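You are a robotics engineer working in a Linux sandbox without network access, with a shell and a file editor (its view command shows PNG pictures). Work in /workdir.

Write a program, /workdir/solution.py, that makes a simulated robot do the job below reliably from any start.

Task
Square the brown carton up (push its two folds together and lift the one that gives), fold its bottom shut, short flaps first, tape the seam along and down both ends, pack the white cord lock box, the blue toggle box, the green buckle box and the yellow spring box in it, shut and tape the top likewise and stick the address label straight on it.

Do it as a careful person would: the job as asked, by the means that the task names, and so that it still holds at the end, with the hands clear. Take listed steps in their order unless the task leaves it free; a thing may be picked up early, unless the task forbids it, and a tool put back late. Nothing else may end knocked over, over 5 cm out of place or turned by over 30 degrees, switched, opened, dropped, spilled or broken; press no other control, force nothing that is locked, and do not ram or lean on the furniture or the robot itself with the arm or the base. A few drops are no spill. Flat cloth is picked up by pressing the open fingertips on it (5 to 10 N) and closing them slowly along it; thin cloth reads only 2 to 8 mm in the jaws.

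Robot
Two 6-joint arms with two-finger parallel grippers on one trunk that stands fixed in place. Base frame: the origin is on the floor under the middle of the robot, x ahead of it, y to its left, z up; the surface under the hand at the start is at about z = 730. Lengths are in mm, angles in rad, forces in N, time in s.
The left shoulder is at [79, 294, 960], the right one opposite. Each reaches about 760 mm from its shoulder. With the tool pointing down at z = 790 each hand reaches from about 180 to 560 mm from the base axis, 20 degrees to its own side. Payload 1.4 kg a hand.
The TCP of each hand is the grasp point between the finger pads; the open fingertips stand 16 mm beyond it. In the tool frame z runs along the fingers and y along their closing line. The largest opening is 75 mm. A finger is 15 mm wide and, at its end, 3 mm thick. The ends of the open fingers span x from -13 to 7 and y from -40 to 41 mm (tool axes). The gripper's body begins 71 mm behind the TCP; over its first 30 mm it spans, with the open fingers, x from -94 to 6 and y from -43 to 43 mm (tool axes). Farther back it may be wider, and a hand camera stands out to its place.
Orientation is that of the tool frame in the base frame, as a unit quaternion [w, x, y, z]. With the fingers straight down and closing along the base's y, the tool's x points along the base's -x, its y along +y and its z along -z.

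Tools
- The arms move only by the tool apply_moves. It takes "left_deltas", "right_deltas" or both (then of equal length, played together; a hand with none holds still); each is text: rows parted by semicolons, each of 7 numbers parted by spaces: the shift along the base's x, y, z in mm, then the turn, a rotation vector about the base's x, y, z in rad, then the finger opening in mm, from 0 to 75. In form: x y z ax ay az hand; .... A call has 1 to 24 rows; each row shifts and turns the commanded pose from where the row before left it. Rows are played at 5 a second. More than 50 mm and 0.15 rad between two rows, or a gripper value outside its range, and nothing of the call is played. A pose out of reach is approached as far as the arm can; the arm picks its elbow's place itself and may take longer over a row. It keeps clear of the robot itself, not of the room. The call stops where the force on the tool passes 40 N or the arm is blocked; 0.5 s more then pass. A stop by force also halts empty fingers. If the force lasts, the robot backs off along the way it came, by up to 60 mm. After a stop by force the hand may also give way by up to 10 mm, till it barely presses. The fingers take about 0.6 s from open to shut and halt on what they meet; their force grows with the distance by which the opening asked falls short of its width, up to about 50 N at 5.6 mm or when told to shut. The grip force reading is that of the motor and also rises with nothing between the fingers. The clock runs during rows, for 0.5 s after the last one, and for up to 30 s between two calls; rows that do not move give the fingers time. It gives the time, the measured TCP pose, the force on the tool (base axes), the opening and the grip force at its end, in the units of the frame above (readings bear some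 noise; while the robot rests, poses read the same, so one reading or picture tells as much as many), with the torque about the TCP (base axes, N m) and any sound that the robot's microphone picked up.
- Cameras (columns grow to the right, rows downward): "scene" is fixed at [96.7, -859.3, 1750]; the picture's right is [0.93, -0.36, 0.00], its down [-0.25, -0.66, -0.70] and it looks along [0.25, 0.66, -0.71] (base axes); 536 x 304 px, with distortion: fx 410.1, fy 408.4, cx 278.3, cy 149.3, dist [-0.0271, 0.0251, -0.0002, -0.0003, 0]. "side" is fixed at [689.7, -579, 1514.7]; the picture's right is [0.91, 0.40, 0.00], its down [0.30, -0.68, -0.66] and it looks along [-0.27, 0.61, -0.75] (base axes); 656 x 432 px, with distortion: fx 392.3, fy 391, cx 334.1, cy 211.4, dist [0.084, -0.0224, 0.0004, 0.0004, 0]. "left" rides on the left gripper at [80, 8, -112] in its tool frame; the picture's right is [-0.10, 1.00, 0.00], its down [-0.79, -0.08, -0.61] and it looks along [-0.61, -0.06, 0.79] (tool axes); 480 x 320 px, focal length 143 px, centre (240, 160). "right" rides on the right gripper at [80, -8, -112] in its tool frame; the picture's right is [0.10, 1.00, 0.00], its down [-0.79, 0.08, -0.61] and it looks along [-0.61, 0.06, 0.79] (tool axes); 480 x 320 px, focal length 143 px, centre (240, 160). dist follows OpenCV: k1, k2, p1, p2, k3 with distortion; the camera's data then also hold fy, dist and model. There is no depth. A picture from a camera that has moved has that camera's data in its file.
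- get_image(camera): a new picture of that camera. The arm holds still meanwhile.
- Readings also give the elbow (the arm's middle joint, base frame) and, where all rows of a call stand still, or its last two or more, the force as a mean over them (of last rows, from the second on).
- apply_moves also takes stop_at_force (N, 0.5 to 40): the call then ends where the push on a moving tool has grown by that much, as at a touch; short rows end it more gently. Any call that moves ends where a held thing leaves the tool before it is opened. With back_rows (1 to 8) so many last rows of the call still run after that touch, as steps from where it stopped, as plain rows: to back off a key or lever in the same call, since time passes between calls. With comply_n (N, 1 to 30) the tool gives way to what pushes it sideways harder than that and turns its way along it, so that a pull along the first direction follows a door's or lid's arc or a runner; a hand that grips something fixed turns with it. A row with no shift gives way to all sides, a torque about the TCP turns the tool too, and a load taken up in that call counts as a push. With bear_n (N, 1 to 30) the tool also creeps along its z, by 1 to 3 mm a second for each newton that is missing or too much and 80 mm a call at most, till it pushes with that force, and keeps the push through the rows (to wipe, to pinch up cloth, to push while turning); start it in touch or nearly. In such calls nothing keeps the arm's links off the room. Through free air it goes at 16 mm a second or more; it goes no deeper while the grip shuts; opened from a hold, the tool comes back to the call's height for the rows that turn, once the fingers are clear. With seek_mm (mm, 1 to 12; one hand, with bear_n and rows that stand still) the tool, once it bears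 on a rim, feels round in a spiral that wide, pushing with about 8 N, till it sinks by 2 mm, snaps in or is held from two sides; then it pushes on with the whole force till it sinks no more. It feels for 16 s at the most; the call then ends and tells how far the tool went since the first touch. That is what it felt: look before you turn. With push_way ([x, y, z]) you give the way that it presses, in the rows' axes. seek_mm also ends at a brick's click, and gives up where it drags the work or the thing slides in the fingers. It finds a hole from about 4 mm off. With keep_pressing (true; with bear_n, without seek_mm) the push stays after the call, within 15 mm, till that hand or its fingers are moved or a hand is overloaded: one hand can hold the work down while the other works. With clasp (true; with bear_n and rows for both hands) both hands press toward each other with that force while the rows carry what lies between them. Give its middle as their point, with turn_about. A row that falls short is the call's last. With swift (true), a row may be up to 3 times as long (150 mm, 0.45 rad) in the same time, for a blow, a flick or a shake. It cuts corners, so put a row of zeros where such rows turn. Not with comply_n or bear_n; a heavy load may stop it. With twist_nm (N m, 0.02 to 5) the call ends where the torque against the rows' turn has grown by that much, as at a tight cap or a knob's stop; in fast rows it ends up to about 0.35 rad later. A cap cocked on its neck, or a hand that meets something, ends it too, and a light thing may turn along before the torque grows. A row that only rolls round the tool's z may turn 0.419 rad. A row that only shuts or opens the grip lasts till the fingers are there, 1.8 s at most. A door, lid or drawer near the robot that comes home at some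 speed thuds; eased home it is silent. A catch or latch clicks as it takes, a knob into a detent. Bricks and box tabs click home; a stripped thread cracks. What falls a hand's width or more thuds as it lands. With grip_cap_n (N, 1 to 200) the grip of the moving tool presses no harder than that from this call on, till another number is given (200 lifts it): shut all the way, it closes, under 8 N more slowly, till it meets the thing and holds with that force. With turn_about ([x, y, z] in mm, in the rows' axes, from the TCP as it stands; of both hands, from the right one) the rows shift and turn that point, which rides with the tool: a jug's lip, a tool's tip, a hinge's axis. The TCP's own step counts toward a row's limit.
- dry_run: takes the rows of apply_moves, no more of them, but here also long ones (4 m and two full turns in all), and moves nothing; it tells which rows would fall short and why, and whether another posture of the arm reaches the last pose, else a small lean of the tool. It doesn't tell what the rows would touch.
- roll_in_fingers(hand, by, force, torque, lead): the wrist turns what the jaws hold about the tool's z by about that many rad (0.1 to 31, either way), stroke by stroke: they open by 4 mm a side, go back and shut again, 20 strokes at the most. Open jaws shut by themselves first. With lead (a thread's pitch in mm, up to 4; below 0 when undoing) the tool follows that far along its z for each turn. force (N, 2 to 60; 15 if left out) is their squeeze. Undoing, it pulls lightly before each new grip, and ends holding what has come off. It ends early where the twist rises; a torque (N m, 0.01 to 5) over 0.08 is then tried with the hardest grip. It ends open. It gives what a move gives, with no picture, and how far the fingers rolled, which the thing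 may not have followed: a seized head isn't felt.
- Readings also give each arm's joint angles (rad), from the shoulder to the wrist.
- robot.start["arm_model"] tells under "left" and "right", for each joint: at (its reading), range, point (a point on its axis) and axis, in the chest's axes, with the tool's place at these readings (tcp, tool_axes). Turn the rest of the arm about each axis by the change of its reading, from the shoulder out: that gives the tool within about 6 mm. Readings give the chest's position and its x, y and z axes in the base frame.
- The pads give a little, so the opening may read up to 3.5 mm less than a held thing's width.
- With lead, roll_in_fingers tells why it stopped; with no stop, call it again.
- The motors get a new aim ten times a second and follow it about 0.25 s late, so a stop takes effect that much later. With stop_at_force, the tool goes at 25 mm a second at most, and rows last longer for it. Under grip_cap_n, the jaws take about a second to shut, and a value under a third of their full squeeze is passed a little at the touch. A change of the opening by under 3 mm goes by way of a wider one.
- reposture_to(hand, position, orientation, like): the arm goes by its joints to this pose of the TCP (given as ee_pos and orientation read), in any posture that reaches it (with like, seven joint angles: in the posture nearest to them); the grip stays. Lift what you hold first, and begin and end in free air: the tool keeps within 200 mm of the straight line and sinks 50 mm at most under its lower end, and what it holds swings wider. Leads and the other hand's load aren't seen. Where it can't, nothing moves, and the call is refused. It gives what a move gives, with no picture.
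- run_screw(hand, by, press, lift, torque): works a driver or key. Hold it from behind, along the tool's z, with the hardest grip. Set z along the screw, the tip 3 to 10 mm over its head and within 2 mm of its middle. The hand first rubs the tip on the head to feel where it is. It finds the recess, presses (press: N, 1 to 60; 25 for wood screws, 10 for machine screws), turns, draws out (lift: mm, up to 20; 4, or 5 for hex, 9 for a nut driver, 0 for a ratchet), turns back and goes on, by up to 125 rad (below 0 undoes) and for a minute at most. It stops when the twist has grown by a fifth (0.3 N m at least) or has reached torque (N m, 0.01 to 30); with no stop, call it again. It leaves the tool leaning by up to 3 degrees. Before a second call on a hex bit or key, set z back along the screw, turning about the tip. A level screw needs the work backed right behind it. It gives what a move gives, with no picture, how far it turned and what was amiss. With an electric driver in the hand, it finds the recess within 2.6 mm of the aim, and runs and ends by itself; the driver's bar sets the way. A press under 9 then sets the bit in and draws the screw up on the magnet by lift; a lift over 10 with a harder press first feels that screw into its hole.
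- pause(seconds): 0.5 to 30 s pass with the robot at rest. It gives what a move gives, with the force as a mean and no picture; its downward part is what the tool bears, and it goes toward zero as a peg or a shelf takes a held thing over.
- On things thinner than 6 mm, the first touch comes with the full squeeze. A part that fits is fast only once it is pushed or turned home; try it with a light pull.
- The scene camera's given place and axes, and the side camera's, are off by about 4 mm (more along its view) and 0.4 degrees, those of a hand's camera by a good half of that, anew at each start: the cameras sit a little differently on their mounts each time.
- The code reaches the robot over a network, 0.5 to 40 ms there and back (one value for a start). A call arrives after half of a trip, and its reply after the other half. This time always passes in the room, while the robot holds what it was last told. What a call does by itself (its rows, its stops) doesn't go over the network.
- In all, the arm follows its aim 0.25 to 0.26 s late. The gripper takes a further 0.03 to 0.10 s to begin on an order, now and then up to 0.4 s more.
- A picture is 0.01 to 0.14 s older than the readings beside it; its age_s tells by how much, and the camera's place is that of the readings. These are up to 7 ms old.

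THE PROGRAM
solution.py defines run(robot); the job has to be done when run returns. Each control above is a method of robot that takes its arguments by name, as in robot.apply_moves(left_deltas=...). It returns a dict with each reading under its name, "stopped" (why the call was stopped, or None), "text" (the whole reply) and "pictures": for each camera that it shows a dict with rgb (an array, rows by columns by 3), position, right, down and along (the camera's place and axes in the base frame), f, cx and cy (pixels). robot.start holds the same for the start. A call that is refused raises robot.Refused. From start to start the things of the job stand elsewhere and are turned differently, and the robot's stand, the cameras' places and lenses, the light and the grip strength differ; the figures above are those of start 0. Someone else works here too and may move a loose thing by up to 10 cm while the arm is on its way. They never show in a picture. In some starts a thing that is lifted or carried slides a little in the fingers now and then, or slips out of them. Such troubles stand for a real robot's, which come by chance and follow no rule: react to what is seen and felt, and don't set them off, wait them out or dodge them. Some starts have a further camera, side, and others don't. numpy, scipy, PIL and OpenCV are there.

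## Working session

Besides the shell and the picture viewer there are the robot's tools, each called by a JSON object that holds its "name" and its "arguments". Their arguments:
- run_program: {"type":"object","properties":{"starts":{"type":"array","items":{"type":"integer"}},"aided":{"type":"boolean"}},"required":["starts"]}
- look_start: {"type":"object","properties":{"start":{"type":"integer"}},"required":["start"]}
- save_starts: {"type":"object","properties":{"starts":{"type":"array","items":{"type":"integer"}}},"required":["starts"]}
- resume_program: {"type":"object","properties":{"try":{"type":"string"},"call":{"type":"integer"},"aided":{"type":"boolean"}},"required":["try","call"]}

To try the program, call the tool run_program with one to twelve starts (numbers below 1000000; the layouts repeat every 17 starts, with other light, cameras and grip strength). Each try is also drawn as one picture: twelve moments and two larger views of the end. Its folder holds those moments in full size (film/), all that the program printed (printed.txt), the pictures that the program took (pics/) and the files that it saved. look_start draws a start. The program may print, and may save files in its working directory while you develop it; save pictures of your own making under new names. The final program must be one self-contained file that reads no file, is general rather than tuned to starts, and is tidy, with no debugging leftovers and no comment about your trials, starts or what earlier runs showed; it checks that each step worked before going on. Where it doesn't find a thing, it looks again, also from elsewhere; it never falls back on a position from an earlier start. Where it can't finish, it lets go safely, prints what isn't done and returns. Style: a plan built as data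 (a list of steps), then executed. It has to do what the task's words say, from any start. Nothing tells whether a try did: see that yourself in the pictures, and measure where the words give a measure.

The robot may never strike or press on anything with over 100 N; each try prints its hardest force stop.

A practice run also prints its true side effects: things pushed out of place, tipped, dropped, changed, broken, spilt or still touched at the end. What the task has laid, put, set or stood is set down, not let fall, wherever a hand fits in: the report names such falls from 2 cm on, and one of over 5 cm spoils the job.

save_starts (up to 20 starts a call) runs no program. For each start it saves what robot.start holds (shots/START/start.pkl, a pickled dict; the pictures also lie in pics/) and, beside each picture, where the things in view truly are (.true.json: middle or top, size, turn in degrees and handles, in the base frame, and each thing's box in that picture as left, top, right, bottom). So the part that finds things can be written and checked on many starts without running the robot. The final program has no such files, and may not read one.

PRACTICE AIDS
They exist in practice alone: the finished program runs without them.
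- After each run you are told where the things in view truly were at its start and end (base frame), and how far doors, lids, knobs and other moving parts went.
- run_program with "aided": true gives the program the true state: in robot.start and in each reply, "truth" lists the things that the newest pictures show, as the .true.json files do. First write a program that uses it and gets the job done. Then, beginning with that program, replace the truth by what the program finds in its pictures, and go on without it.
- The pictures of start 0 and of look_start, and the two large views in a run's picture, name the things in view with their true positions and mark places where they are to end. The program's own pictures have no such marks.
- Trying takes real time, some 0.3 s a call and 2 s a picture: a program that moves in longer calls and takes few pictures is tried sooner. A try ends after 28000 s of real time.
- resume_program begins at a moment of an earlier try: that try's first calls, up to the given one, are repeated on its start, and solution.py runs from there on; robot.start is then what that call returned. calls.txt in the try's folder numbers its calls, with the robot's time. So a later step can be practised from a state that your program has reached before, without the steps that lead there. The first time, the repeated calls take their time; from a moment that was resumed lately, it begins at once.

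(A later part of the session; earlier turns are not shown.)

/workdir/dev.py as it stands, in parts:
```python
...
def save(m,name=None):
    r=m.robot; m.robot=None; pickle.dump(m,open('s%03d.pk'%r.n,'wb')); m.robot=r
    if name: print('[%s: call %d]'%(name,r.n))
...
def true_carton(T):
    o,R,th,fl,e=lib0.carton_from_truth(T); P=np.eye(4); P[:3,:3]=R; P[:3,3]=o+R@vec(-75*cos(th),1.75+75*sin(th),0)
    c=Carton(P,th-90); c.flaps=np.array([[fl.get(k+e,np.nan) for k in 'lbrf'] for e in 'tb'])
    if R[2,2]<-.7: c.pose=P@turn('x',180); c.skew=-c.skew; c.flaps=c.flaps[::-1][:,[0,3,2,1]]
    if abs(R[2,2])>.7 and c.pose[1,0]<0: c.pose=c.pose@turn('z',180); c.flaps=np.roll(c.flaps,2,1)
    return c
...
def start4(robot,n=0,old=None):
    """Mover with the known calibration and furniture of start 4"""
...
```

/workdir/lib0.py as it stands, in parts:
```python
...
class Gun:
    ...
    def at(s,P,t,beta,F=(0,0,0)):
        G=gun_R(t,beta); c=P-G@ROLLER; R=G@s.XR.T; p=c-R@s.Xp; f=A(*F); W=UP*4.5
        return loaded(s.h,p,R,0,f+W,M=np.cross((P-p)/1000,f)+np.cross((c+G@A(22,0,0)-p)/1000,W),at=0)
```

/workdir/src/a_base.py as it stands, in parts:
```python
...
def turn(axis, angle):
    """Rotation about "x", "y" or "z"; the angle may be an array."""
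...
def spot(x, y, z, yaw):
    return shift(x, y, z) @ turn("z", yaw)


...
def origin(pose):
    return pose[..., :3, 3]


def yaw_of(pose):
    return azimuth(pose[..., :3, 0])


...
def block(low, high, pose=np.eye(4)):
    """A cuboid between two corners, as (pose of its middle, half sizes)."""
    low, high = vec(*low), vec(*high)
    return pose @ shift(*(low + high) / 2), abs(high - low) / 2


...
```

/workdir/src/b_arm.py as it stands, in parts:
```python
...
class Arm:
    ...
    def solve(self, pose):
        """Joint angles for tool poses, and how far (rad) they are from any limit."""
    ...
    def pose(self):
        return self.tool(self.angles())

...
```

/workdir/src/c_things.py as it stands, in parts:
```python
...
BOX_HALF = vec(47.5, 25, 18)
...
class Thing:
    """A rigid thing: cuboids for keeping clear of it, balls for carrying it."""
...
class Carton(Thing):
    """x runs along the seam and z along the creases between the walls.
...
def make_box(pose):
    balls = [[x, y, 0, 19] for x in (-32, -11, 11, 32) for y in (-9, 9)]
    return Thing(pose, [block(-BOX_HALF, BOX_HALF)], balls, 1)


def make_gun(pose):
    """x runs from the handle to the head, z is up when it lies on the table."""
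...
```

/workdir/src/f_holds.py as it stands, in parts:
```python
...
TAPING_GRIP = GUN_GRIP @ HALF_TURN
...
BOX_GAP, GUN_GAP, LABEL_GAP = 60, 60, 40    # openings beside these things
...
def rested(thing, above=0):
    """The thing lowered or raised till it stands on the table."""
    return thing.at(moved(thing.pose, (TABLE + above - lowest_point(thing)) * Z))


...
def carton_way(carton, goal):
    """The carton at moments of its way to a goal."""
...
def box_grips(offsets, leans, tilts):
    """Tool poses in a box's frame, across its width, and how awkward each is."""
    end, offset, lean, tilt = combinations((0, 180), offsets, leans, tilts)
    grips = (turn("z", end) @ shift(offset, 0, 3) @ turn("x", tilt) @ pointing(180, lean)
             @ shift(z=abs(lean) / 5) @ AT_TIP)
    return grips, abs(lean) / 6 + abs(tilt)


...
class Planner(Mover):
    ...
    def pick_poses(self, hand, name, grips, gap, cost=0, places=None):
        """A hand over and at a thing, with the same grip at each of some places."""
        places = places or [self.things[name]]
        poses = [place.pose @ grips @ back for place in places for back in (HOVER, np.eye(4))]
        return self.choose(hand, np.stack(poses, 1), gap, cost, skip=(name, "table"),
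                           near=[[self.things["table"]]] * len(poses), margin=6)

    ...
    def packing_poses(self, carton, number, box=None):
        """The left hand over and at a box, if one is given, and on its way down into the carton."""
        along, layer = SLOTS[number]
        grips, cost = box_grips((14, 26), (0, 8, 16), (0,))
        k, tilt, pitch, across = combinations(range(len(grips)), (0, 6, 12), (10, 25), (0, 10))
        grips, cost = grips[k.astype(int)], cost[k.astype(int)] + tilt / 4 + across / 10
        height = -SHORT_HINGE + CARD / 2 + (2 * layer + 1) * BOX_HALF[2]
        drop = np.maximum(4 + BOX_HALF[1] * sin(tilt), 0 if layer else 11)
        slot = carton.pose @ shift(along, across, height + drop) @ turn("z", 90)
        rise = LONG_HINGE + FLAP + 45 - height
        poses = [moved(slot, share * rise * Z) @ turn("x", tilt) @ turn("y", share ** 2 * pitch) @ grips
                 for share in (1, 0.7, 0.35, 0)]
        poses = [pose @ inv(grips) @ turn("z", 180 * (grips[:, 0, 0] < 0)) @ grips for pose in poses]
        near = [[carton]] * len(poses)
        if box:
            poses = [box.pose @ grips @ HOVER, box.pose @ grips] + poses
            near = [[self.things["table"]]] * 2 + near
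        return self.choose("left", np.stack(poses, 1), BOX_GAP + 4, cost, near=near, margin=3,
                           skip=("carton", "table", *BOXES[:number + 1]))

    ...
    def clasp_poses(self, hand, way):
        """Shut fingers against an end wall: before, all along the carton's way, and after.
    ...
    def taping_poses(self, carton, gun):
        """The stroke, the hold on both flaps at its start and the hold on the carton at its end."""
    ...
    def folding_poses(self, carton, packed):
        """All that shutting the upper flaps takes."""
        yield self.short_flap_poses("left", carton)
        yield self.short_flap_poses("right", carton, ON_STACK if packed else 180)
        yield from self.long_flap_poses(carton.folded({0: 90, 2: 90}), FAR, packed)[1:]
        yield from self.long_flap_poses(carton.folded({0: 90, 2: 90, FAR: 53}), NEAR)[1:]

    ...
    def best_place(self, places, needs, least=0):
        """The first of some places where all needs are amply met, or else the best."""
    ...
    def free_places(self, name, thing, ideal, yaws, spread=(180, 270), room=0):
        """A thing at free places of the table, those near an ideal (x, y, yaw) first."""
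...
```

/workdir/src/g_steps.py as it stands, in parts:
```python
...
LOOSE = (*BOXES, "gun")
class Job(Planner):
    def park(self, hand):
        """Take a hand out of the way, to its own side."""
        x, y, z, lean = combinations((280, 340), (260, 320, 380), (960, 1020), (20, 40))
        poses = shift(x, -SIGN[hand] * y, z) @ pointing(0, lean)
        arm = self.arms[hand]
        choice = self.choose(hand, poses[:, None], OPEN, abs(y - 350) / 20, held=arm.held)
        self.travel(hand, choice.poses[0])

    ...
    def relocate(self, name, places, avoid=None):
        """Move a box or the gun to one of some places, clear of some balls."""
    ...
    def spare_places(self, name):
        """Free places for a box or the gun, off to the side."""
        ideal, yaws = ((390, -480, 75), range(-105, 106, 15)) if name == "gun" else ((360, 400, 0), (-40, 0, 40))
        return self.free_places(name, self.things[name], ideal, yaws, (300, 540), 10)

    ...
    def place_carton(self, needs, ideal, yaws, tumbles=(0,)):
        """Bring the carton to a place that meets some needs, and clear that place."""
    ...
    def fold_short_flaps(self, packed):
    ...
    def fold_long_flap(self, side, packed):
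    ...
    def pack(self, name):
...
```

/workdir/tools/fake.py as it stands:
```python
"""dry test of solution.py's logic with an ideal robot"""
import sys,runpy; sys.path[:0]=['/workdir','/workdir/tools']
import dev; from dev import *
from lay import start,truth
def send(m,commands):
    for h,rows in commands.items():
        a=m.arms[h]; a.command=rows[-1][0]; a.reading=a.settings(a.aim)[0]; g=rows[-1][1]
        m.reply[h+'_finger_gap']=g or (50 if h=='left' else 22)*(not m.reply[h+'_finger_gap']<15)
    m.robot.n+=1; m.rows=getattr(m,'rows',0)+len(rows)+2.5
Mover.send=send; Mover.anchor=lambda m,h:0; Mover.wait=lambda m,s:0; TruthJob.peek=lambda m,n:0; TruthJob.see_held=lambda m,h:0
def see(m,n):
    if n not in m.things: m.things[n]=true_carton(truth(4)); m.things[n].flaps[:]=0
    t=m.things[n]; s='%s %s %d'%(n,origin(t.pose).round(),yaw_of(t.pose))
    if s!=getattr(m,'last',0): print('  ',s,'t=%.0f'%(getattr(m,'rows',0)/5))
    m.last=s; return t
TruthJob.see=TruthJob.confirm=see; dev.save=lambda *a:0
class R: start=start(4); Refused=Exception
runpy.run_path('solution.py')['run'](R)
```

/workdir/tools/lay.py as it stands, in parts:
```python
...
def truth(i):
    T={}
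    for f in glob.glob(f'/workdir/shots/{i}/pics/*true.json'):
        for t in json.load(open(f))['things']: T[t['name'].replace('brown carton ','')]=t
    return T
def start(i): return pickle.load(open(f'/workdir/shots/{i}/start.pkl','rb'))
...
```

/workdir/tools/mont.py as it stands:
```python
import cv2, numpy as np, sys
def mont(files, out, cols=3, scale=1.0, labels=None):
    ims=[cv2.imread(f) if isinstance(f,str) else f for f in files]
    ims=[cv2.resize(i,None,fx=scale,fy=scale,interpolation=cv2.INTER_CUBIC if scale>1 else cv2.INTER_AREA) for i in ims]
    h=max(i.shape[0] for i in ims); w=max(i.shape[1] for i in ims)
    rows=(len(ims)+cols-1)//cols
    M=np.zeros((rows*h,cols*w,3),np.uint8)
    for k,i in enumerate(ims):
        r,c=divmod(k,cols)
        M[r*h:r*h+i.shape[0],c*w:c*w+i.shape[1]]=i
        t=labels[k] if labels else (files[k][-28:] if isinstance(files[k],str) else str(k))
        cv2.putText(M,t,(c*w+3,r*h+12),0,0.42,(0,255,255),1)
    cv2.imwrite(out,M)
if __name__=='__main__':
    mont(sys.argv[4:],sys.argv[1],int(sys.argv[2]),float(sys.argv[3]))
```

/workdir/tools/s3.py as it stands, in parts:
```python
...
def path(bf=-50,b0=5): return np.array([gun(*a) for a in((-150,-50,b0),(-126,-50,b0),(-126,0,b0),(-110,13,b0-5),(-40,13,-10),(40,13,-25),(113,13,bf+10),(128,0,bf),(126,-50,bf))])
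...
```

```bash
cd /workdir; cat src/g_steps.py
```

```text
# ---------------------------------------------------------------------------
# The steps of the job
# ---------------------------------------------------------------------------

CREASE_TIME = 14                            # seconds that a fold is held to make it stay
SHORT_PUSH, LONG_PUSH = 4.5, 7
LOOSE = (*BOXES, "gun")


class Job(Planner):
    def park(self, hand):
        """Take a hand out of the way, to its own side."""
        x, y, z, lean = combinations((280, 340), (260, 320, 380), (960, 1020), (20, 40))
        poses = shift(x, -SIGN[hand] * y, z) @ pointing(0, lean)
        arm = self.arms[hand]
        choice = self.choose(hand, poses[:, None], OPEN, abs(y - 350) / 20, held=arm.held)
        self.travel(hand, choice.poses[0])

    def reach(self, *choices):
        """Bring hands to the first poses of their choices, one after the other."""
        def hindered(choice):
            return ball_distance(self.sweep(choice.hand, choice.poses[0], choice.gap),
                                 self.standing_balls(OTHER[choice.hand])) < ROOM

        if min(choice.merit for choice in choices) <= -6:
            raise Trouble("no room for the hands")
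        choices = sorted(choices, key=hindered)
        first = choices[0]
        if hindered(first) or len(choices) == 1 and ball_distance(
                self.sweep(first.hand, first.poses, first.gap), self.standing_balls(OTHER[first.hand])) < 3 * ROOM:
            self.park(OTHER[first.hand])
        for choice in choices:
            self.travel(choice.hand, choice.poses[0], None if self.arms[choice.hand].held else choice.gap)

    # -- Loose things --------------------------------------------------------

    def pick(self, name, choice, width):
        """Take a thing from the table, with the first two poses of a choice."""
        hand, gap, arm = choice.hand, choice.gap, self.arms[choice.hand]
        grip = inv(self.things[name].pose) @ choice.poses[1]
        self.reach(choice)
        thing = self.confirm(name)
        self.move({hand: [Aim(thing.pose @ grip @ shift(z=-40), gap)]}, 10, dwell=1)
        self.settle(hand)
        self.move({hand: [Aim(thing.pose @ grip, gap)]}, 10, dwell=1)
        self.grip(hand, 0)
        if abs(self.opening(hand) - width) > 6:
            raise Trouble(f"the fingers missed the {name}")
        arm.held = self.things.pop(name).at(inv(grip))
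        self.nudge({hand: 45 * Z - 25 * arm.aim.pose[:3, 2]}, 10)

    def put(self, name, hand, pose, gap):
        """Set down what a hand holds."""
        arm = self.arms[hand]
        tool = pose @ inv(arm.held.pose)
        self.travel(hand, moved(tool, 45 * Z - 15 * tool[:3, 2]))
        self.move({hand: [Aim(moved(tool, 20 * Z)), Aim(tool)]}, SLOW, dwell=1)
        self.things[name], arm.held = arm.held.at(pose), None
        self.move({hand: [Aim(tool)]}, dwell=2)
        self.grip(hand, gap)
        self.move({hand: [Aim(tool @ HOVER, gap)]})

    def relocate(self, name, places, avoid=None):
        """Move a box or the gun to one of some places, clear of some balls."""
        hand, gap, width = ("right", GUN_GAP, 22) if name == "gun" else ("left", OPEN, 50)
        grips, cost = gun_grips() if name == "gun" else box_grips((0,), range(-20, 51, 10), (-18, -9, 0, 9, 18))

        def needs(place):
            yield self.pick_poses(hand, name, grips, gap, cost, [self.things[name], place])

        if self.pick_poses(hand, name, grips, gap).merit < 3:
            self.pull_nearer(name, hand)
        if avoid is not None:
            places = (place for place in places
                      if (block_distance(avoid[:, :3], place.blocks()) - avoid[:, 3]).min() > ROOM + 8)
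        goal = self.best_place(places, needs)
        if goal is None:
            raise Trouble(f"no place for the {name}")
        self.pick(name, next(needs(goal)), width)
        self.put(name, hand, goal.pose, gap)
        self.see(name)

    def spare_places(self, name):
        """Free places for a box or the gun, off to the side."""
        ideal, yaws = ((390, -480, 75), range(-105, 106, 15)) if name == "gun" else ((360, 400, 0), (-40, 0, 40))
        return self.free_places(name, self.things[name], ideal, yaws, (300, 540), 10)

    def handy_places(self, name):
        """Free places where a box can be gripped for packing, or the gun for taping."""
        hand, grips = ("right", TAPING_GRIP[None]) if name == "gun" else ("left", box_grips((26,), (0,), (0,))[0])
        return (place for place in self.spare_places(name)
                if self.pick_poses(hand, name, grips, OPEN, places=[place]).merit > 8)

    def make_room(self, way, choices):
        """Clear loose things from where the hands and the carton are going to be."""
        balls = np.vstack([self.sweep(choice.hand, choice.poses, choice.gap) for choice in choices]
                          + [np.pad(moment.points(), ((0, 0), (0, 1))) for moment in way[1:]])
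        for name in sorted(self.loose, key=lambda name: norm(origin(self.things[name].pose))):
            if (block_distance(balls[:, :3], self.things[name].blocks()) - balls[:, 3]).min() < 14:
                self.relocate(name, self.spare_places(name), balls)

    # -- Moving the carton ---------------------------------------------------

    def place_carton(self, needs, ideal, yaws, tumbles=(0,)):
        """Bring the carton to a place that meets some needs, and clear that place."""
        carton = self.see("carton")
        flat = carton.skew < -45
        way_to = functools.partial(sliding_way if flat else carton_way, carton)

        def holds(way):
            for hand in HANDS:
                yield (self.drag_poses(hand, "carton", way, -SIGN[hand] * 130, 9) if flat
                       else self.clasp_poses(hand, way))

        def all_needs(place):
            yield from needs(place.upright())
            way = way_to(place)
            if min(self.footing(moment, ("carton",)) for moment in way[2:-1]) > -12:
                yield from holds(way)
            else:
                yield Choice(-100, None, None, None)

        def search(least):
            if tumbles == (0,) and self.footing(carton, ("carton",)) > -8 \
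                    and all(choice.merit > AMPLE / 2 for choice in needs(carton)):
                return [], list(needs(carton))
            places = zip(*(self.free_places("carton", carton.at(carton.pose @ turn("x", tumble)), ideal, yaws)
                           for tumble in tumbles))
            goal = self.best_place(itertools.chain.from_iterable(places), all_needs, least)
            return goal and (way_to(goal), list(all_needs(goal)))

        found = search(AMPLE / 2)
        if not found:
            self.ignored = LOOSE
            found = search(0)
            self.ignored = ()
            if not found:
                raise Trouble("no place to work on the carton")
            self.make_room(*found)
        way = found[0]
        if way:
            (self.drag if flat else self.clasp)("carton", way, list(holds(way)))

    def drag(self, name, way, choices):
        """Slide a thing over the table under the fingertips."""
        self.reach(*choices)
        self.confirm(name)
        self.move({c.hand: [Aim(c.poses[1])] + [Aim(pose, 0, -8 * Z) for pose in c.poses[1:-1]]
                   + [Aim(c.poses[-2]), Aim(c.poses[-1])] for c in choices}, SLOW)
        self.things[name] = way[-1]

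    def pull_nearer(self, name, hand):
        """Slide a box that lies too far off to be gripped toward the arm."""
        thing = self.things[name]
        home = azimuth(origin(ARM_BASE[hand]) - origin(thing.pose))
        ways = [sliding_way(thing, thing.at(moved(thing.pose, 90 * heading(home + aside))))
                for aside in (0, 20, -20, 40, -40)]
        way = max(ways, key=lambda way: min(10, *(self.footing(moment, (name,)) for moment in way[1:])))
        self.drag(name, way, [self.drag_poses(hand, name, way, 0, 2 * BOX_HALF[2])])
        self.see(name)

    def clasp(self, name, way, choices):
        """Carry the carton between the two hands."""
        self.reach(*choices)
        carton = self.confirm(name)
        poses = {choice.hand: choice.poses for choice in choices}
        squeeze = 5 + 1.3 * carton.weight
        paths = {}
        for hand in HANDS:
            bearing = [0] + [carton.weight / 2] * (len(way) - 2) + [0]
            paths[hand] = [Aim(pose, 0, lift * Z - squeeze * moment.wall(OWN_END[hand])[:3, 0])
                           for pose, moment, lift in zip(poses[hand][1:], way, bearing)]
        self.move({hand: [Aim(poses[hand][1])] + paths[hand][:2] for hand in HANDS}, SLOW)
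        self.move({hand: paths[hand][2:-1] for hand in HANDS}, 12)
        self.things["carton"] = way[-1].upright()
        self.move({hand: [paths[hand][-1], Aim(poses[hand][-2]), Aim(poses[hand][-1])] for hand in HANDS}, SLOW)

    # -- Squaring up ---------------------------------------------------------

    def diagonal(self, carton, angle):
        """The direction from the right fold to the left one."""
        return bed_of(carton)[:3, :3] @ unit(-origin(right_fold(angle)))

    def open_carton(self):
        """Push the two folds together and lift the right one."""
        carton = self.see("carton")
        angles = [angle for angle, _ in OPENING]
        self.reach(self.stop_poses(carton, angles), self.lift_poses(carton))
        carton = self.confirm("carton")
        left, right = self.stop_poses(carton, angles).poses, self.lift_poses(carton).poses
        pushes = [push * self.diagonal(carton, angle) for angle, push in OPENING]
        self.move({"left": [Aim(left[0]), Aim(left[1])], "right": [Aim(right[0]), Aim(right[1])]}, SLOW)
        paths = {"left": [Aim(pose, 0, -push * vec(1, 1, 0) - 4 * Z) for pose, push in zip(left[2:], pushes)],
                 "right": [Aim(pose, 0, push + (3 if angle else -4) * Z)
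                           for pose, push, angle in zip(right[2:], pushes, angles)]}
        for k in range(len(OPENING)):
            self.move({hand: paths[hand][k:k + 1] for hand in HANDS}, SLOW)
            self.peek("opening")
        self.wait(6)
        self.move({"left": [Aim(left[-1], 0, -2 * Z)], "right": [Aim(pose) for pose in right[:-5:-1]]}, SLOW)
        self.things["carton"] = carton.opened(25)
        along = carton.pose[:3, 0]
        self.nudge({"left": 15 * along + 10 * Z, "right": -25 * along}, SLOW)
        self.nudge({"left": 15 * along + 35 * Z, "right": 50 * Z})

    def overbend_carton(self):
        """Take the risen fold well past square, so that it springs back to square."""
        carton = self.see("carton")
        angles = np.linspace(carton.skew + 90, OVERBEND[0], 6)
        stop, hook = self.stop_poses(carton, angles), self.hook_poses(carton, angles)
        self.reach(stop, hook)
        left, right, along = stop.poses, hook.poses, carton.pose[:3, 0]
        self.move({"left": [Aim(left[1])] + [Aim(pose, 0, -3 * along - 3 * Z) for pose in left[2:]],
                   "right": [Aim(right[1], OPEN)] + [Aim(pose, OPEN, 2 * along) for pose in right[2:len(left)]]}, SLOW)
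        self.peek("hooked")
        bearing = [Aim(pose, OPEN, -4 * Z, vec(0, OPEN / 2, TIP)) for pose in right[len(left):]]
        self.move({"right": bearing[:1]}, SLOW)
        self.nudge({"left": 20 * along + 10 * Z}, SLOW)
        self.nudge({"left": 110 * along + 45 * Z})
        self.peek("left off")
        self.move({"right": bearing[1:]}, SLOW)
        self.wait(3)
        self.peek("over")
        self.move({"right": [Aim(aim.pose, OPEN) for aim in bearing[-2::-1]]}, SLOW)
        self.nudge({"right": 60 * Z})
        self.things["carton"] = carton.opened(90)

    # -- Folding -------------------------------------------------------------

    def fold_short_flaps(self, packed):
        carton = self.see("carton")
        most = {"left": 180, "right": ON_STACK if packed else 180}
        choices = [self.short_flap_poses(hand, carton, most[hand]) for hand in HANDS]
        paths = {}
        for choice in choices:
            angles = np.minimum(SHORT_FOLD, most[choice.hand])
            pushes = np.where(angles < SHORT_FOLD, 8, np.where(angles > 0, SHORT_PUSH, 1))
            paths[choice.hand] = [Aim(pose, 0, -push * carton.flap(OWN_END[choice.hand], angle)[:3, 0])
                                  for pose, angle, push in zip(choice.poses, angles, pushes)][1:]
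        self.reach(*choices)
        self.move(paths, 10)
        self.wait(CREASE_TIME)
        self.peek("short held")
        self.move({choice.hand: [Aim(pose) for pose in choice.poses[-2:1:-1]] for choice in choices}, 10)
        self.things["carton"] = carton.folded({0: 92, 2: 58 if packed else 92})

    def fold_long_flap(self, side, packed):
        carton = self.see("carton")
        hand, push, hold = self.long_flap_poses(carton, side, packed)
        self.reach(push, hold)
        helper, push, hold = OTHER[hand], push.poses, hold.poses
        down = -18 * Z if packed else np.zeros(3)
        forces = [-LONG_PUSH * carton.flap(side, angle)[:3, 0] for angle in LONG_FOLD[1:]]
        self.move({helper: [Aim(hold[1]), Aim(hold[1], 0, down)]}, SLOW)
        self.move({hand: [Aim(push[1])] + [Aim(pose, 0, force) for pose, force in zip(push[1:], forces)],
                   helper: [Aim(hold[1], 0, down - 0.85 * force * vec(1, 1, 0)) for force in [0 * Z] + forces]}, SLOW)
        self.move({hand: [Aim(push[-1], 0, 1.4 * forces[-1])]}, SLOW)
        self.wait(CREASE_TIME)
        self.peek("long held")
        self.move({helper: [Aim(hold[1]), Aim(hold[0])]}, SLOW)
        self.move({hand: [Aim(push[-1]), Aim(push[-2]), Aim(push[-3])]}, SLOW)
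        self.things["carton"] = carton.folded({0: 90, 2: 90, side: 53})

    # -- Taping --------------------------------------------------------------

    def take_gun(self):
        self.see("gun")
        if self.pick_poses("right", "gun", TAPING_GRIP[None], GUN_GAP).merit < 4:
            self.relocate("gun", self.handy_places("gun"))
        self.gun_rest = self.things["gun"].pose
        self.pick("gun", self.pick_poses("right", "gun", TAPING_GRIP[None], GUN_GAP), 22)

    def tape(self):
        right = self.arms["right"]
        carton = self.see("carton")
        stroke, straddle, pin = self.taping_poses(carton, right.held)
        self.reach(stroke, straddle)
        straddle, pin = straddle.poses, pin.poses

        def roll(place, push=(0, 0), off=(0, 0, 0)):
            return Aim(gun_on(carton, *np.add(STROKE[place], off)) @ inv(right.held.pose), 0,
                       push[0] * carton.pose[:3, 0] + push[1] * Z, point_of(right.held.pose, *ROLLER))

        self.move({"left": [Aim(moved(straddle[1], 30 * Z), OPEN), Aim(moved(straddle[1], 15 * Z), OPEN, -10 * Z),
                            Aim(straddle[1], OPEN, -24 * Z)]}, SLOW, dwell=2)
        self.things["carton"] = carton.shut()
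        carton = self.see("carton")
        self.see_held("right")
        self.move({"right": [roll("before")]}, SLOW, dwell=1)
        self.settle("right")
        self.move({"right": [roll("start"), roll("start", (5, 0)), roll("rise", (4, 1)),
                             roll("rise", (0, 1), (-1, 0, 0)), roll("rise", (0, 1), (-3, 14, 0)),
                             roll("on", (0, 0), (-14, 3, 0)), roll("on", (0, 0), (0, 2, 0)), roll("on", (0, -5)),
                             roll("tacked", (1, -6))]}, 6)
        self.peek("tacked")
        self.move({"left": [Aim(straddle[1], OPEN), Aim(straddle[0], OPEN)]}, SLOW)
        self.travel("left", pin[0], 0)
        self.move({"left": [Aim(pin[1]), Aim(pin[1], 0, -20 * Z)]}, SLOW)
        for aims in ([roll("off", (1, -5)), roll("off", (1, 0), (0, 1, 0)), roll("off", (1, 0), (16, 3, 0)),
                      roll("drop", (0, 0), (3, 16, 0)), roll("drop", (0, 0), (2, 0, 0)), roll("drop", (-4, 0))],
                     [roll("finish", (-4, -1))], [roll("finish", (-4, 0), (0, 0, -14))],
                     [roll("finish", (0, 0), (0, 0, -14)), roll("finish", (0, 0), (22, 15, -10))]):
            self.move({"right": aims}, 6)
            self.peek("stroke")
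        self.move({"left": [Aim(pin[1]), Aim(pin[0])]}, SLOW)
        self.park("left")
        self.put("gun", "right", self.gun_rest, GUN_GAP)

    # -- Packing -------------------------------------------------------------

    def pack(self, name):
        number, carton = BOXES.index(name), self.see("carton")
        best = self.packing_poses(carton, number).merit
        if self.packing_poses(carton, number, self.see(name)).merit < min(best - 3, 10):
            self.relocate(name, self.handy_places(name))
        choice = self.packing_poses(carton, number, self.things[name])
        self.pick(name, choice._replace(gap=OPEN - 5), 50)
        way = choice.poses[2:]
        self.travel("left", way[0])
        self.move({"left": [Aim(pose) for pose in way[1:]]}, 10, dwell=1)
        self.peek("in")
        self.arms["left"].held = None
        self.grip("left", BOX_GAP)
        self.loose.remove(name)
        self.things["carton"].weight += 0.8
        self.move({"left": [Aim(pose, BOX_GAP) for pose in way[-2::-1]]})

    # -- The label -----------------------------------------------------------

    def stick_label(self):
        carton = self.see("carton")
        self.see("label")
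        hold, press = self.label_poses(carton)
        hand, helper, arm = hold.hand, press.hand, self.arms[hold.hand]
        grip = inv(self.things["label"].pose) @ hold.poses[1]
        self.reach(hold._replace(gap=LABEL_GAP))
        self.move({hand: [Aim(hold.poses[1], LABEL_GAP)]}, SLOW, dwell=1)
        self.settle(hand)
        self.grip(hand, 0)
        arm.held = self.things.pop("label").at(inv(grip))
        self.move({hand: [Aim(hold.poses[2])]}, 5)
        self.travel(hand, hold.poses[3])
        self.move({hand: [Aim(hold.poses[4]), Aim(hold.poses[4], 0, -1.5 * Z)]}, 6)
        along = (hold.poses[4] @ inv(grip))[:3, 0]

        def dab(place):
            pose = moved(press.poses[1], (place - 5) * along)
            return [Aim(moved(pose, 25 * Z)), Aim(pose), Aim(pose, 0, -11 * Z)]

        self.travel(helper, moved(press.poses[0], LABEL_THIRD * along), 0)
        self.move({helper: dab(LABEL_THIRD)}, SLOW, dwell=3)
        self.move({helper: dab(LABEL_THIRD)[::-1] + dab(5)}, SLOW, dwell=3)
        arm.held = None
        self.move({hand: [Aim(moved(hold.poses[4], 6 * Z), 12)]}, dwell=3)
        self.move({hand: [Aim(hold.poses[5], 12)]}, 4)
        self.nudge({hand: 20 * Z - 50 * along})
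        self.move({helper: dab(5)[::-1] + dab(-LABEL_THIRD)}, SLOW, dwell=3)
        self.move({helper: dab(-LABEL_THIRD)[::-1]}, SLOW)
```

```bash
cd /workdir; cat > solution.py <<'EOF'
import sys; sys.path.insert(0,'/workdir')
from dev import *
def steps(m):
    g=make_gun(inv(TAPING_GRIP)); F=lambda p:(lambda c:m.folding_poses(c,p)); T=lambda c:m.taping_poses(c,g)
    def PK(c):
        for k in (0,1,2): yield m.packing_poses(c,k)
        yield from m.folding_poses(c,True)
    def TU(c):
        way=carton_way(c,c.at(c.pose@turn('x',90)))
        for h in HANDS: yield m.clasp_poses(h,way)
    return [lambda:m.place_carton(m.squaring_poses,(420,-90,90),range(60,121,10)),m.open_carton,m.overbend_carton,
      lambda:m.place_carton(F(False),(410,-50,100),range(70,131,15),(90,)),
      lambda:m.fold_short_flaps(False),lambda:m.fold_long_flap(FAR,False),lambda:m.fold_long_flap(NEAR,False),
      lambda:m.place_carton(T,(440,-25,140),range(116,157,8)),m.take_gun,m.tape,
      lambda:m.place_carton(TU,(430,-20,90),range(80,101,10)),
      lambda:m.place_carton(TU,(420,-20,90),range(80,101,10),(90,)),
      lambda:m.place_carton(PK,(410,60,90),range(75,121,15),(90,)),
      *[lambda b=b:m.pack(b) for b in BOXES],
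      lambda:m.fold_short_flaps(True),lambda:m.fold_long_flap(FAR,True),lambda:m.fold_long_flap(NEAR,False),
      lambda:m.place_carton(T,(500,50,140),range(116,157,8)),m.take_gun,m.tape,
      lambda:m.place_carton(m.label_poses,(450,0,90),range(60,121,10)),m.stick_label,
      lambda:m.relocate('gun',[make_gun(spot(476,-457,759,0))]),lambda:[m.park(h) for h in HANDS]]
def run(robot):
    m=start4(robot); t0=time.time()
    for k,f in enumerate(steps(m)):
        save(m); print('== step',k,'call',m.robot.n,'%.0fs'%(time.time()-t0)); f()
EOF
time python tools/fake.py 2>&1 | tail -70
```

```text
== step 0 call 0 0s
   carton [448. -52. 736.] 89 t=0
== step 1 call 3 0s
   carton [420. -90. 736.] 90 t=12
== step 2 call 18 1s
   carton [420. -83. 765.] 90 t=38
== step 3 call 27 1s
   carton [420. -15. 809.] 90 t=63
== step 4 call 32 3s
   carton [380. -50. 852.] 100 t=84
== step 5 call 36 3s
== step 6 call 43 4s
== step 7 call 50 4s
== step 8 call 55 5s
   gun [ 476. -457.  759.] 0 t=156
   gun [ 360. -480.  759.] 75 t=179
== step 9 call 76 5s
   carton [440. -25. 852.] 140 t=196
== step 10 call 98 7s
== step 11 call 103 9s
   carton [430. -20. 852.] 89 t=307
== step 12 call 108 9s
   carton [420. -20. 809.] 90 t=323
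== step 13 call 113 10s
   carton [380.  60. 777.] 90 t=340
   white cord lock box [525. 378. 748.] 149 t=340
== step 14 call 126 10s
   carton [380.  60. 777.] 90 t=372
   blue toggle box [325. 371. 748.] -108 t=372
== step 15 call 135 10s
   carton [380.  60. 777.] 90 t=398
   green buckle box [616. 167. 748.] -173 t=398
   green buckle box [535. 127. 748.] -173 t=410
Traceback (most recent call last):
  File "/workdir/tools/fake.py", line 18, in <module>
    runpy.run_path('solution.py')['run'](R)
    ~~~~~~~~~~~~~~~~~~~~~~~~~~~~~~~~~~~~^^^
  File "solution.py", line 26, in run
    save(m); print('== step',k,'call',m.robot.n,'%.0fs'%(time.time()-t0)); f()
                                                                           ~^^
  File "solution.py", line 18, in <lambda>
    *[lambda b=b:m.pack(b) for b in BOXES],
                 ~~~~~~^^^
  File "/workdir/src/g_steps.py", line 317, in pack
    self.relocate(name, self.handy_places(name))
    ~~~~~~~~~~~~~^^^^^^^^^^^^^^^^^^^^^^^^^^^^^^^
  File "/workdir/src/g_steps.py", line 80, in relocate
    raise Trouble(f"no place for the {name}")
core.Trouble: no place for the green buckle box
real	0m13.783s
user	0m14.146s
sys	0m0.587s
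```

```bash
cd /workdir; python - <<'EOF'
import re
p='src/f_holds.py'; s=open(p).read()
s=s.replace('''near = [[self.things["table"]]] * 2 + near''','''near = [[self.things["table"], carton]] * 2 + near''')
open(p,'w').write(s)
p='src/g_steps.py'; s=open(p).read()
old=s[s.index('    def handy_places'):s.index('    def make_room')]
new='''    def handy(self, name, place):
        """Whether a box can be taken for packing at a place, or the gun for taping."""
        if name == "gun":
            return self.pick_poses("right", name, TAPING_GRIP[None], GUN_GAP, places=[place]).merit > 6
        return self.packing_poses(self.packing_place, BOXES.index(name), place).merit > 6

    def handy_places(self, name):
        return (place for place in self.spare_places(name) if self.handy(name, place))

    def lay_ready(self, name):
        if not self.handy(name, self.see(name)):
            self.relocate(name, self.handy_places(name))

'''
s=s.replace(old,new)
s=s.replace('''        self.see("gun")
        if self.pick_poses("right", "gun", TAPING_GRIP[None], GUN_GAP).merit < 4:
            self.relocate("gun", self.handy_places("gun"))
''','''        self.lay_ready("gun")
''')
s=s.replace('''        best = self.packing_poses(carton, number).merit
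        if self.packing_poses(carton, number, self.see(name)).merit < min(best - 3, 10):
            self.relocate(name, self.handy_places(name))
''','''        self.packing_place = carton
        self.lay_ready(name)
''')
open(p,'w').write(s)
p='solution.py'; s=open(p).read()
s=s.replace("    return [lambda:m.place_carton(m.squaring","""    def PP():
        c=Carton(np.eye(4),0); c.flaps[1]=90; m.ignored=LOOSE
        m.packing_place=m.best_place(m.free_places('carton',c,(410,60,90),range(75,121,15)),PK); m.ignored=(); m.see('carton')
        for b in BOXES: m.lay_ready(b)
    return [PP,lambda:m.place_carton(m.squaring""")
open(p,'w').write(s)
EOF
time python tools/fake.py 2>&1 | tail -70
```

```text
== step 0 call 0 0s
   carton [448. -52. 736.] 89 t=0
   white cord lock box [525. 378. 748.] 149 t=0
   blue toggle box [325. 371. 748.] -108 t=0
   green buckle box [616. 167. 748.] -173 t=0
Traceback (most recent call last):
  File "/workdir/tools/fake.py", line 18, in <module>
    runpy.run_path('solution.py')['run'](R)
    ~~~~~~~~~~~~~~~~~~~~~~~~~~~~~~~~~~~~^^^
  File "solution.py", line 30, in run
    save(m); print('== step',k,'call',m.robot.n,'%.0fs'%(time.time()-t0)); f()
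                                                                           ~^^
  File "solution.py", line 14, in PP
    for b in BOXES: m.lay_ready(b)
                    ~~~~~~~~~~~^^^
  File "/workdir/src/g_steps.py", line 101, in lay_ready
    self.relocate(name, self.handy_places(name))
    ~~~~~~~~~~~~~^^^^^^^^^^^^^^^^^^^^^^^^^^^^^^^
  File "/workdir/src/g_steps.py", line 80, in relocate
    raise Trouble(f"no place for the {name}")
core.Trouble: no place for the green buckle box
real	0m3.843s
user	0m3.766s
sys	0m0.228s
```

```bash
cd /workdir; cat > tools/s10.py <<'EOF'
import sys; sys.path[:0]=['/workdir','/workdir/tools']
from dev import *
from lay import start,truth
class R: start=start(4); Refused=Exception
m=start4(R); m.things['carton']=true_carton(truth(4)); m.things['carton'].flaps[:]=0
c=Carton(spot(380,60,777,90),0); c.flaps[1]=90; m.packing_place=rested(c)
for b in BOXES: print(b,origin(m.things[b].pose),yaw_of(m.things[b].pose), m.packing_poses(c,BOXES.index(b),m.things[b]).merit)
name=BOXES[2]
grips,cost=box_grips((0,), range(-20, 51, 10), (-18, -9, 0, 9, 18))
print('pick',m.pick_poses('left',name,grips,OPEN).merit)
q,sp=m.arms['left'].solve(m.things[name].pose@grips); print(sp.max())
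q,sp=m.arms['left'].solve(m.things[name].pose@grips@HOVER); print(sp.max())
for k,p in enumerate(m.spare_places(name)):
    if k>30: break
    print(origin(p.pose),yaw_of(p.pose),m.packing_poses(c,2,p).merit, m.pick_poses('left',name,grips,OPEN,places=[p]).merit)
m.ignored=LOOSE+('carton',)
for yaw in (-40,0,40):
  print(yaw)
  for x in range(290,700,40):
    print(x,[int(max(-9,m.packing_poses(c,2,make_box(spot(x,y,748,yaw))).merit)) for y in range(100,460,30)])
EOF
python tools/s10.py
```

```text
white cord lock box [525. 378. 748.] 149.0 17.069048766174475
blue toggle box [325. 371. 748.] -108.0 22.941619873046875
green buckle box [616. 167. 748.] -173.0 -80.0
yellow spring box [493. 209. 748.] 143.0 -80.0
pick 29.424523468422663
0.6635676118895426
0.9036687702785093
[420. 310. 748.] 6.990246443741281e-16 23.00347113609314 30.0
[360. 265. 748.] 6.990246443741281e-16 23.00347113609314 19.110633850097656
[330. 265. 748.] 6.990246443741281e-16 19.0 9.289020538330078
[450. 310. 748.] 6.990246443741281e-16 22.492653369903564 12.70663070678711
[360. 220. 748.] 6.990246443741281e-16 -80.0 30.0
[330. 220. 748.] 6.990246443741281e-16 -80.0 30.0
[390. 310. 748.] 40.0 23.00347113609314 14.628437042236328
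[330. 175. 748.] 6.990246443741281e-16 -80.0 23.012876510620117
[420. 310. 748.] -40.0 23.00347113609314 30.0
[420. 310. 748.] 40.0 23.00347113609314 26.495079040527344
[360. 265. 748.] 40.0 23.00347113609314 15.23881721496582
[390. 265. 748.] 40.0 22.152706146240234 19.66350555419922
[390. 265. 748.] -40.0 23.00347113609314 30.0
[450. 310. 748.] 40.0 9.03447151184082 13.802465438842773
[360. 220. 748.] 40.0 -80.0 30.0
[360. 220. 748.] -40.0 -80.0 30.0
[330. 220. 748.] 40.0 -80.0 30.0
[330. 220. 748.] -40.0 -80.0 30.0
[480. 310. 748.] -40.0 22.492653369903564 7.82276725769043
[540. 265. 748.] -40.0 4.358014106750488 2.68670654296875
[600. 265. 748.] 6.990246443741281e-16 21.575484037399292 25.241714477539062
[600. 310. 748.] 40.0 14.905046962603773 2.1230125427246094
[630. 310. 748.] 6.990246443741281e-16 4.994527437300997 25.808395431077347
[600. 265. 748.] -40.0 15.282237544826808 29.878856658935547
[600. 265. 748.] 40.0 7.508498907326761 27.28574742207784
[630. 265. 748.] 6.990246443741281e-16 4.391972620593333 26.16324752466775
[600. 220. 748.] -40.0 6.149662017822266 11.222726821899414
[630. 220. 748.] 6.990246443741281e-16 1.4514636479875889 25.39837646484375
[630. 400. 748.] -40.0 -113.13176259665909 1.8580083847045898
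[660. 400. 748.] 6.990246443741281e-16 -118.42122827062954 8.478683870274029
[630. 310. 748.] -40.0 -103.87818820282608 27.392594577755435
-40
290 [-9, -9, -9, -9, -9, -9, 3, 3, 3, 5, -2, -9]
330 [-9, -9, -9, -9, -9, 3, 23, 23, 23, 23, -2, -9]
370 [-9, -9, -9, -9, -9, 21, 23, 23, 23, 23, -2, -9]
410 [-9, -9, -9, -9, -9, 21, 23, 23, 23, 23, -2, -9]
450 [-9, -9, -9, -9, -9, 21, 23, 23, 23, 23, -2, -9]
490 [-9, -9, -9, -9, -9, 23, 23, 23, 23, 23, -2, -9]
530 [-9, 16, 16, 19, 22, 22, 22, 22, 22, 15, -2, -9]
570 [14, 21, 21, 21, 21, 21, 21, 21, 21, 5, -9, -9]
610 [-9, -9, 3, 6, 8, 9, 9, 8, 5, -9, -9, -9]
650 [-9, -9, -9, -9, -9, -9, -9, -9, -9, -9, -9, -9]
690 [-9, -9, -9, -9, -9, -9, -9, -9, -9, -9, -9, -9]
0
290 [-9, -9, -9, -9, -9, -9, -9, -9, -9, -9, -9, -9]
330 [-9, -9, -9, -9, -9, 19, 19, 19, 19, 19, 19, -9]
370 [0, -9, -9, -9, -9, 23, 23, 23, 23, 23, 20, -9]
410 [-9, -9, -9, -9, -9, 23, 23, 23, 23, 23, 20, -9]
450 [-9, -9, -9, -9, -9, 23, 23, 23, 23, 23, 20, -9]
490 [-9, -9, -9, -9, 23, 23, 23, 23, 23, 23, 20, -9]
530 [-9, -9, -9, -9, 22, 22, 22, 22, 22, 22, 20, -9]
570 [-9, -9, -9, -9, 21, 21, 21, 21, 21, 21, 20, -9]
610 [-9, -9, -9, 2, 13, 15, 16, 16, 15, 13, 10, -9]
650 [-9, -9, -9, -9, -9, -9, -9, -9, -9, -9, -9, -9]
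690 [-9, -9, -9, -9, -9, -9, -9, -9, -9, -9, -9, -9]
40
290 [-9, -9, -9, -9, -9, 3, 3, 3, 3, 3, -6, -9]
330 [-9, -9, -9, -9, -9, 23, 23, 23, 23, 23, 5, -9]
370 [-9, -9, -9, -9, -9, 21, 23, 23, 23, 23, 13, -9]
410 [-9, -9, -9, -9, -9, -9, 23, 23, 23, 23, 13, -9]
450 [-9, -9, -9, -9, -9, -9, 23, 23, 23, 23, 13, -9]
490 [-9, -9, -9, -9, -9, -9, 23, 23, 23, 23, 13, -9]
530 [-9, -9, -9, -9, -9, -9, 22, 22, 22, 22, 13, -9]
570 [-9, -9, -9, -9, -9, -9, 13, 21, 21, 21, 13, -9]
610 [-9, -9, -9, -9, 1, 5, 7, 8, 9, 8, 6, -9]
650 [-9, -9, -9, -9, -9, -9, -9, -9, -9, -9, -9, -9]
690 [-9, -9, -9, -9, -9, -9, -9, -9, -9, -9, -9, -9]
```

```bash
cd /workdir; python - <<'EOF'
p='src/c_things.py'; s=open(p).read()
s=s.replace('''    return Thing(pose, [block(-BOX_HALF, BOX_HALF)], balls, 1)''','''    return Thing(pose @ turn("z", 180 * (pose[0, 0] < 0)), [block(-BOX_HALF, BOX_HALF)], balls, 1)''')
open(p,'w').write(s)
EOF
time python tools/fake.py 2>&1 | tail -70
```

```text
== step 0 call 0 0s
   carton [448. -52. 736.] 89 t=0
   white cord lock box [525. 378. 748.] -31 t=0
   blue toggle box [325. 371. 748.] 72 t=0
   green buckle box [616. 167. 748.] 6 t=0
   green buckle box [420. 310. 748.] 0 t=24
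   yellow spring box [493. 209. 748.] -37 t=24
   yellow spring box [540. 220. 748.] 0 t=44
== step 1 call 26 1s
   carton [448. -52. 736.] 89 t=44
== step 2 call 26 1s
== step 3 call 41 2s
   carton [448. -45. 765.] 89 t=70
== step 4 call 50 2s
   carton [448.  23. 809.] 89 t=93
== step 5 call 55 3s
   carton [380. -50. 852.] 100 t=110
== step 6 call 59 4s
== step 7 call 66 4s
== step 8 call 73 4s
== step 9 call 78 5s
   gun [ 476. -457.  759.] 0 t=183
   gun [ 360. -480.  759.] 75 t=206
== step 10 call 99 6s
   carton [440. -25. 852.] 140 t=222
== step 11 call 121 7s
== step 12 call 126 8s
   carton [430. -20. 852.] 89 t=334
== step 13 call 131 8s
   carton [420. -20. 809.] 90 t=349
== step 14 call 136 9s
   carton [410.  60. 777.] 90 t=367
   white cord lock box [525. 378. 748.] -31 t=367
== step 15 call 149 9s
   carton [410.  60. 777.] 90 t=399
   blue toggle box [325. 371. 748.] 72 t=399
== step 16 call 158 10s
   carton [410.  60. 777.] 90 t=425
   green buckle box [420. 310. 748.] 0 t=425
== step 17 call 167 10s
   carton [410.  60. 777.] 90 t=448
   yellow spring box [540. 220. 748.] 0 t=448
== step 18 call 179 11s
   carton [410.  60. 777.] 90 t=475
== step 19 call 183 11s
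== step 20 call 190 12s
== step 21 call 197 12s
== step 22 call 202 15s
   gun [ 360. -480.  759.] 75 t=548
== step 23 call 210 16s
   carton [470.   5. 777.] 132 t=563
== step 24 call 232 19s
== step 25 call 237 22s
   carton [450.   0. 777.] 90 t=677
   label [ 643. -357.  805.] 0 t=677
== step 26 call 254 22s
   gun [ 360. -480.  759.] 75 t=730
   gun [ 476. -457.  759.] 0 t=749
== step 27 call 267 23s
real	0m23.449s
user	0m23.615s
sys	0m0.840s
```

{"name": "run_program", "arguments": {"starts": [4], "aided": true}}

```text
start 4: the program crashed; ended at 98 s after 73 calls; force stops 0; side effects: none; picture: runs/061_start4/film.png
truly, at the start (base frame, mm): white cord lock box middle [525.0, 378.0, 748.0], turned 149.0 degrees; brown carton inside top [408.0, 23.0, 808.0], turned -90.0 degrees; blue toggle box middle [325.0, 371.0, 748.0], turned -108.0 degrees; green buckle box middle [616.0, 167.0, 748.0], turned -173.0 degrees; yellow spring box middle [493.0, 209.0, 748.0], turned 143.0 degrees; address label middle [643.0, -357.0, 805.0], turned -90.0 degrees; brown carton back bottom flap middle [364.0, -127.0, 741.0], turned to 0.0 degrees (shut 90.0, open 0.0); brown carton left bottom flap middle [368.0, 58.0, 738.0], turned to 0.0 degrees (shut 90.0, open 0.0); brown carton front bottom flap middle [364.0, 23.0, 732.0], turned to 0.0 degrees (shut 90.0, open 0.0); brown carton right bottom flap middle [368.0, -162.0, 734.0], turned to -0.0 degrees (shut 90.0, open 0.0); brown carton left wall middle [448.0, 58.0, 738.0], turned to 2.0 degrees (shut 90.0, open 0.0); brown carton back wall middle [448.0, -127.0, 741.0], turned to 178.0 degrees (shut 90.0, open 0.0); brown carton right wall middle [448.0, -162.0, 734.0], turned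 to 2.0 degrees (shut 90.0, open 0.0); brown carton left top flap middle [528.0, 58.0, 738.0], turned to 0.0 degrees (shut 90.0, open 0.0); brown carton front top flap middle [532.0, 23.0, 732.0], turned to 0.0 degrees (shut 90.0, open 0.0); brown carton back top flap middle [532.0, -127.0, 741.0], turned to 0.0 degrees (shut 90.0, open 0.0)
truly, at the end (base frame, mm): white cord lock box middle [525.0, 378.0, 748.0], turned 149.0 degrees; brown carton inside top [424.0, 172.0, 808.0], turned -94.0 degrees; blue toggle box middle [325.0, 374.0, 748.0], turned -108.0 degrees; green buckle box middle [420.0, 309.0, 748.0], turned 178.0 degrees; yellow spring box middle [548.0, 299.0, 748.0], turned 174.0 degrees; address label middle [643.0, -357.0, 805.0], turned -90.0 degrees; brown carton left wall middle [466.0, 205.0, 738.0], turned to 2.0 degrees (shut 90.0, open 0.0); brown carton left bottom flap middle [386.0, 211.0, 738.0], turned to 0.2 degrees (shut 90.0, open 0.0); brown carton front bottom flap middle [380.0, 176.0, 732.0], turned to 0.1 degrees (shut 90.0, open 0.0); brown carton right wall middle [450.0, -15.0, 734.0], turned to 2.0 degrees (shut 90.0, open 0.0); brown carton left top flap middle [546.0, 199.0, 738.0], turned to 0.2 degrees (shut 90.0, open 0.0); brown carton back wall middle [452.0, 20.0, 741.0], turned to 178.0 degrees (shut 90.0, open 0.0); brown carton right bottom flap middle [370.0, -9.0, 734.0], turned to -0.1 degrees (shut 90.0, open 0.0); brown carton back bottom flap middle [369.0, 26.0, 741.0], turned to 0.5 degrees (shut 90.0, open 0.0); brown carton right top flap middle [529.0, -21.0, 734.0], turned to -0.1 degrees (shut 90.0, open 0.0); brown carton front top flap middle [547.0, 163.0, 732.0], turned to -0.0 degrees (shut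 90.0, open 0.0)
truly, parts that move: brown carton back bottom flap turns from 90 (shut) to 0 (open) degrees: 0 at the start, 0 to 0.5 on the way, 0.5 at the end; brown carton left bottom flap turns from 90 (shut) to 0 (open) degrees: 0 at the start, 0 to 0.2 on the way, 0.2 at the end; brown carton front bottom flap turns from 90 (shut) to 0 (open) degrees: 0 at the start, 0 to 0.1 on the way, 0.1 at the end; brown carton right bottom flap turns from 90 (shut) to 0 (open) degrees: -0 at the start, -0.1 to -0 on the way, -0.1 at the end; brown carton left wall turns from 90 (shut) to 0 (open) degrees: 2 at the start, 2 to 2.1 on the way, 2 at the end; brown carton back wall turns from 90 (shut) to 0 (open) degrees: 178 at the start, 177.9 to 178 on the way, 178 at the end; brown carton right wall turns from 90 (shut) to 0 (open) degrees: 2 at the start, 2 to 2.1 on the way, 2 at the end; brown carton left top flap turns from 90 (shut) to 0 (open) degrees: 0 at the start, 0 to 0.2 on the way, 0.2 at the end
. -25.   1.] c [452. -47. 749.] yaw 91 skew -88 [ 0.  0. -0.  0.]
#52 opening L[-5.  3. -1.][-4. 19.  8.] R[6. 1. 6.][ -0. -18.   1.] c [453. -46. 761.] yaw 91 skew -88 [ 0.  0. -0. nan]
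#54 opening L[-5.  2. -1.][-4. 13.  8.] R[ 3. -5.  4.][  0. -11.   2.] c [452. -45. 772.] yaw 91 skew -88 [ 0.  0. -0. nan]
#56 opening L[-5.  1. -0.][-3.  8.  9.] R[  2. -17.  10.][ -2. -11.   1.] c [452. -40. 789.] yaw 91 skew -88 [ 0.  0. -0. nan]
#58 opening L[-5.  2. -1.][-3.  6.  9.] R[ -1. -37.  15.][ -1. -11.   4.] c [451. -36. 802.] yaw 90 skew -88 [ 0.  0. -0. nan]
#60 opening L[-6.  2. -1.][-2.  5.  8.] R[ -5. -57.  28.][  0. -13.   6.] c [449. -30. 816.] yaw 90 skew -88 [ 0.  0. -0. nan]
== step 3 call 64 139s
#65  c [449. -49. 736.] yaw 90 skew -88 [ 0. nan -0.  0.]
#70 hooked L[34. 41. -0.][-1. 13.  8.] R[  7. -97.  -5.][ -3. -19.   6.] c [471.  12. 807.] yaw 85 skew -88 [ 0.  0. -0. nan]
  !! 73 the left forearm leant on something, up to 10 N
  !! 73 stopped in row 8 (left hand): the arm was blocked; the commanded pose is now the measured one
Traceback (most recent call last):
  File "solution.py", line 30, in run
    save(m); print('== step',k,'call',m.robot.n,'%.0fs'%(time.time()-t0)); f()
                                                                           ~^^
  File "/workdir/src/g_steps.py", line 228, in overbend_carton
    self.nudge({"left": 110 * along + 45 * Z})
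    ~~~~~~~~~~^^^^^^^^^^^^^^^^^^^^^^^^^^^^^^^^
  File "/workdir/src/d_motion.py", line 120, in nudge
    self.move({hand: [Aim(moved(self.arms[hand].aim.pose, offset), self.arms[hand].aim.gap)]
    ~~~~~~~~~^^^^^^^^^^^^^^^^^^^^^^^^^^^^^^^^^^^^^^^^^^^^^^^^^^^^^^^^^^^^^^^^^^^^^^^^^^^^^^^
  File "/workdir/src/d_motion.py", line 96, in move
    self.send({hand: rows + rows[-1:] * dwell for hand, rows in commands.items()})
    ~~~~~~~~~^^^^^^^^^^^^^^^^^^^^^^^^^^^^^^^^^^^^^^^^^^^^^^^^^^^^^^^^^^^^^^^^^^^^^
  File "/workdir/src/d_motion.py", line 77, in send
    raise Trouble(f"the arm stopped ({self.reply['stopped'] or 'out of reach'})")
core.Trouble: the arm stopped (stopped in row 8 (left hand): the arm was blocked; the commanded pose is now the measured one)
```

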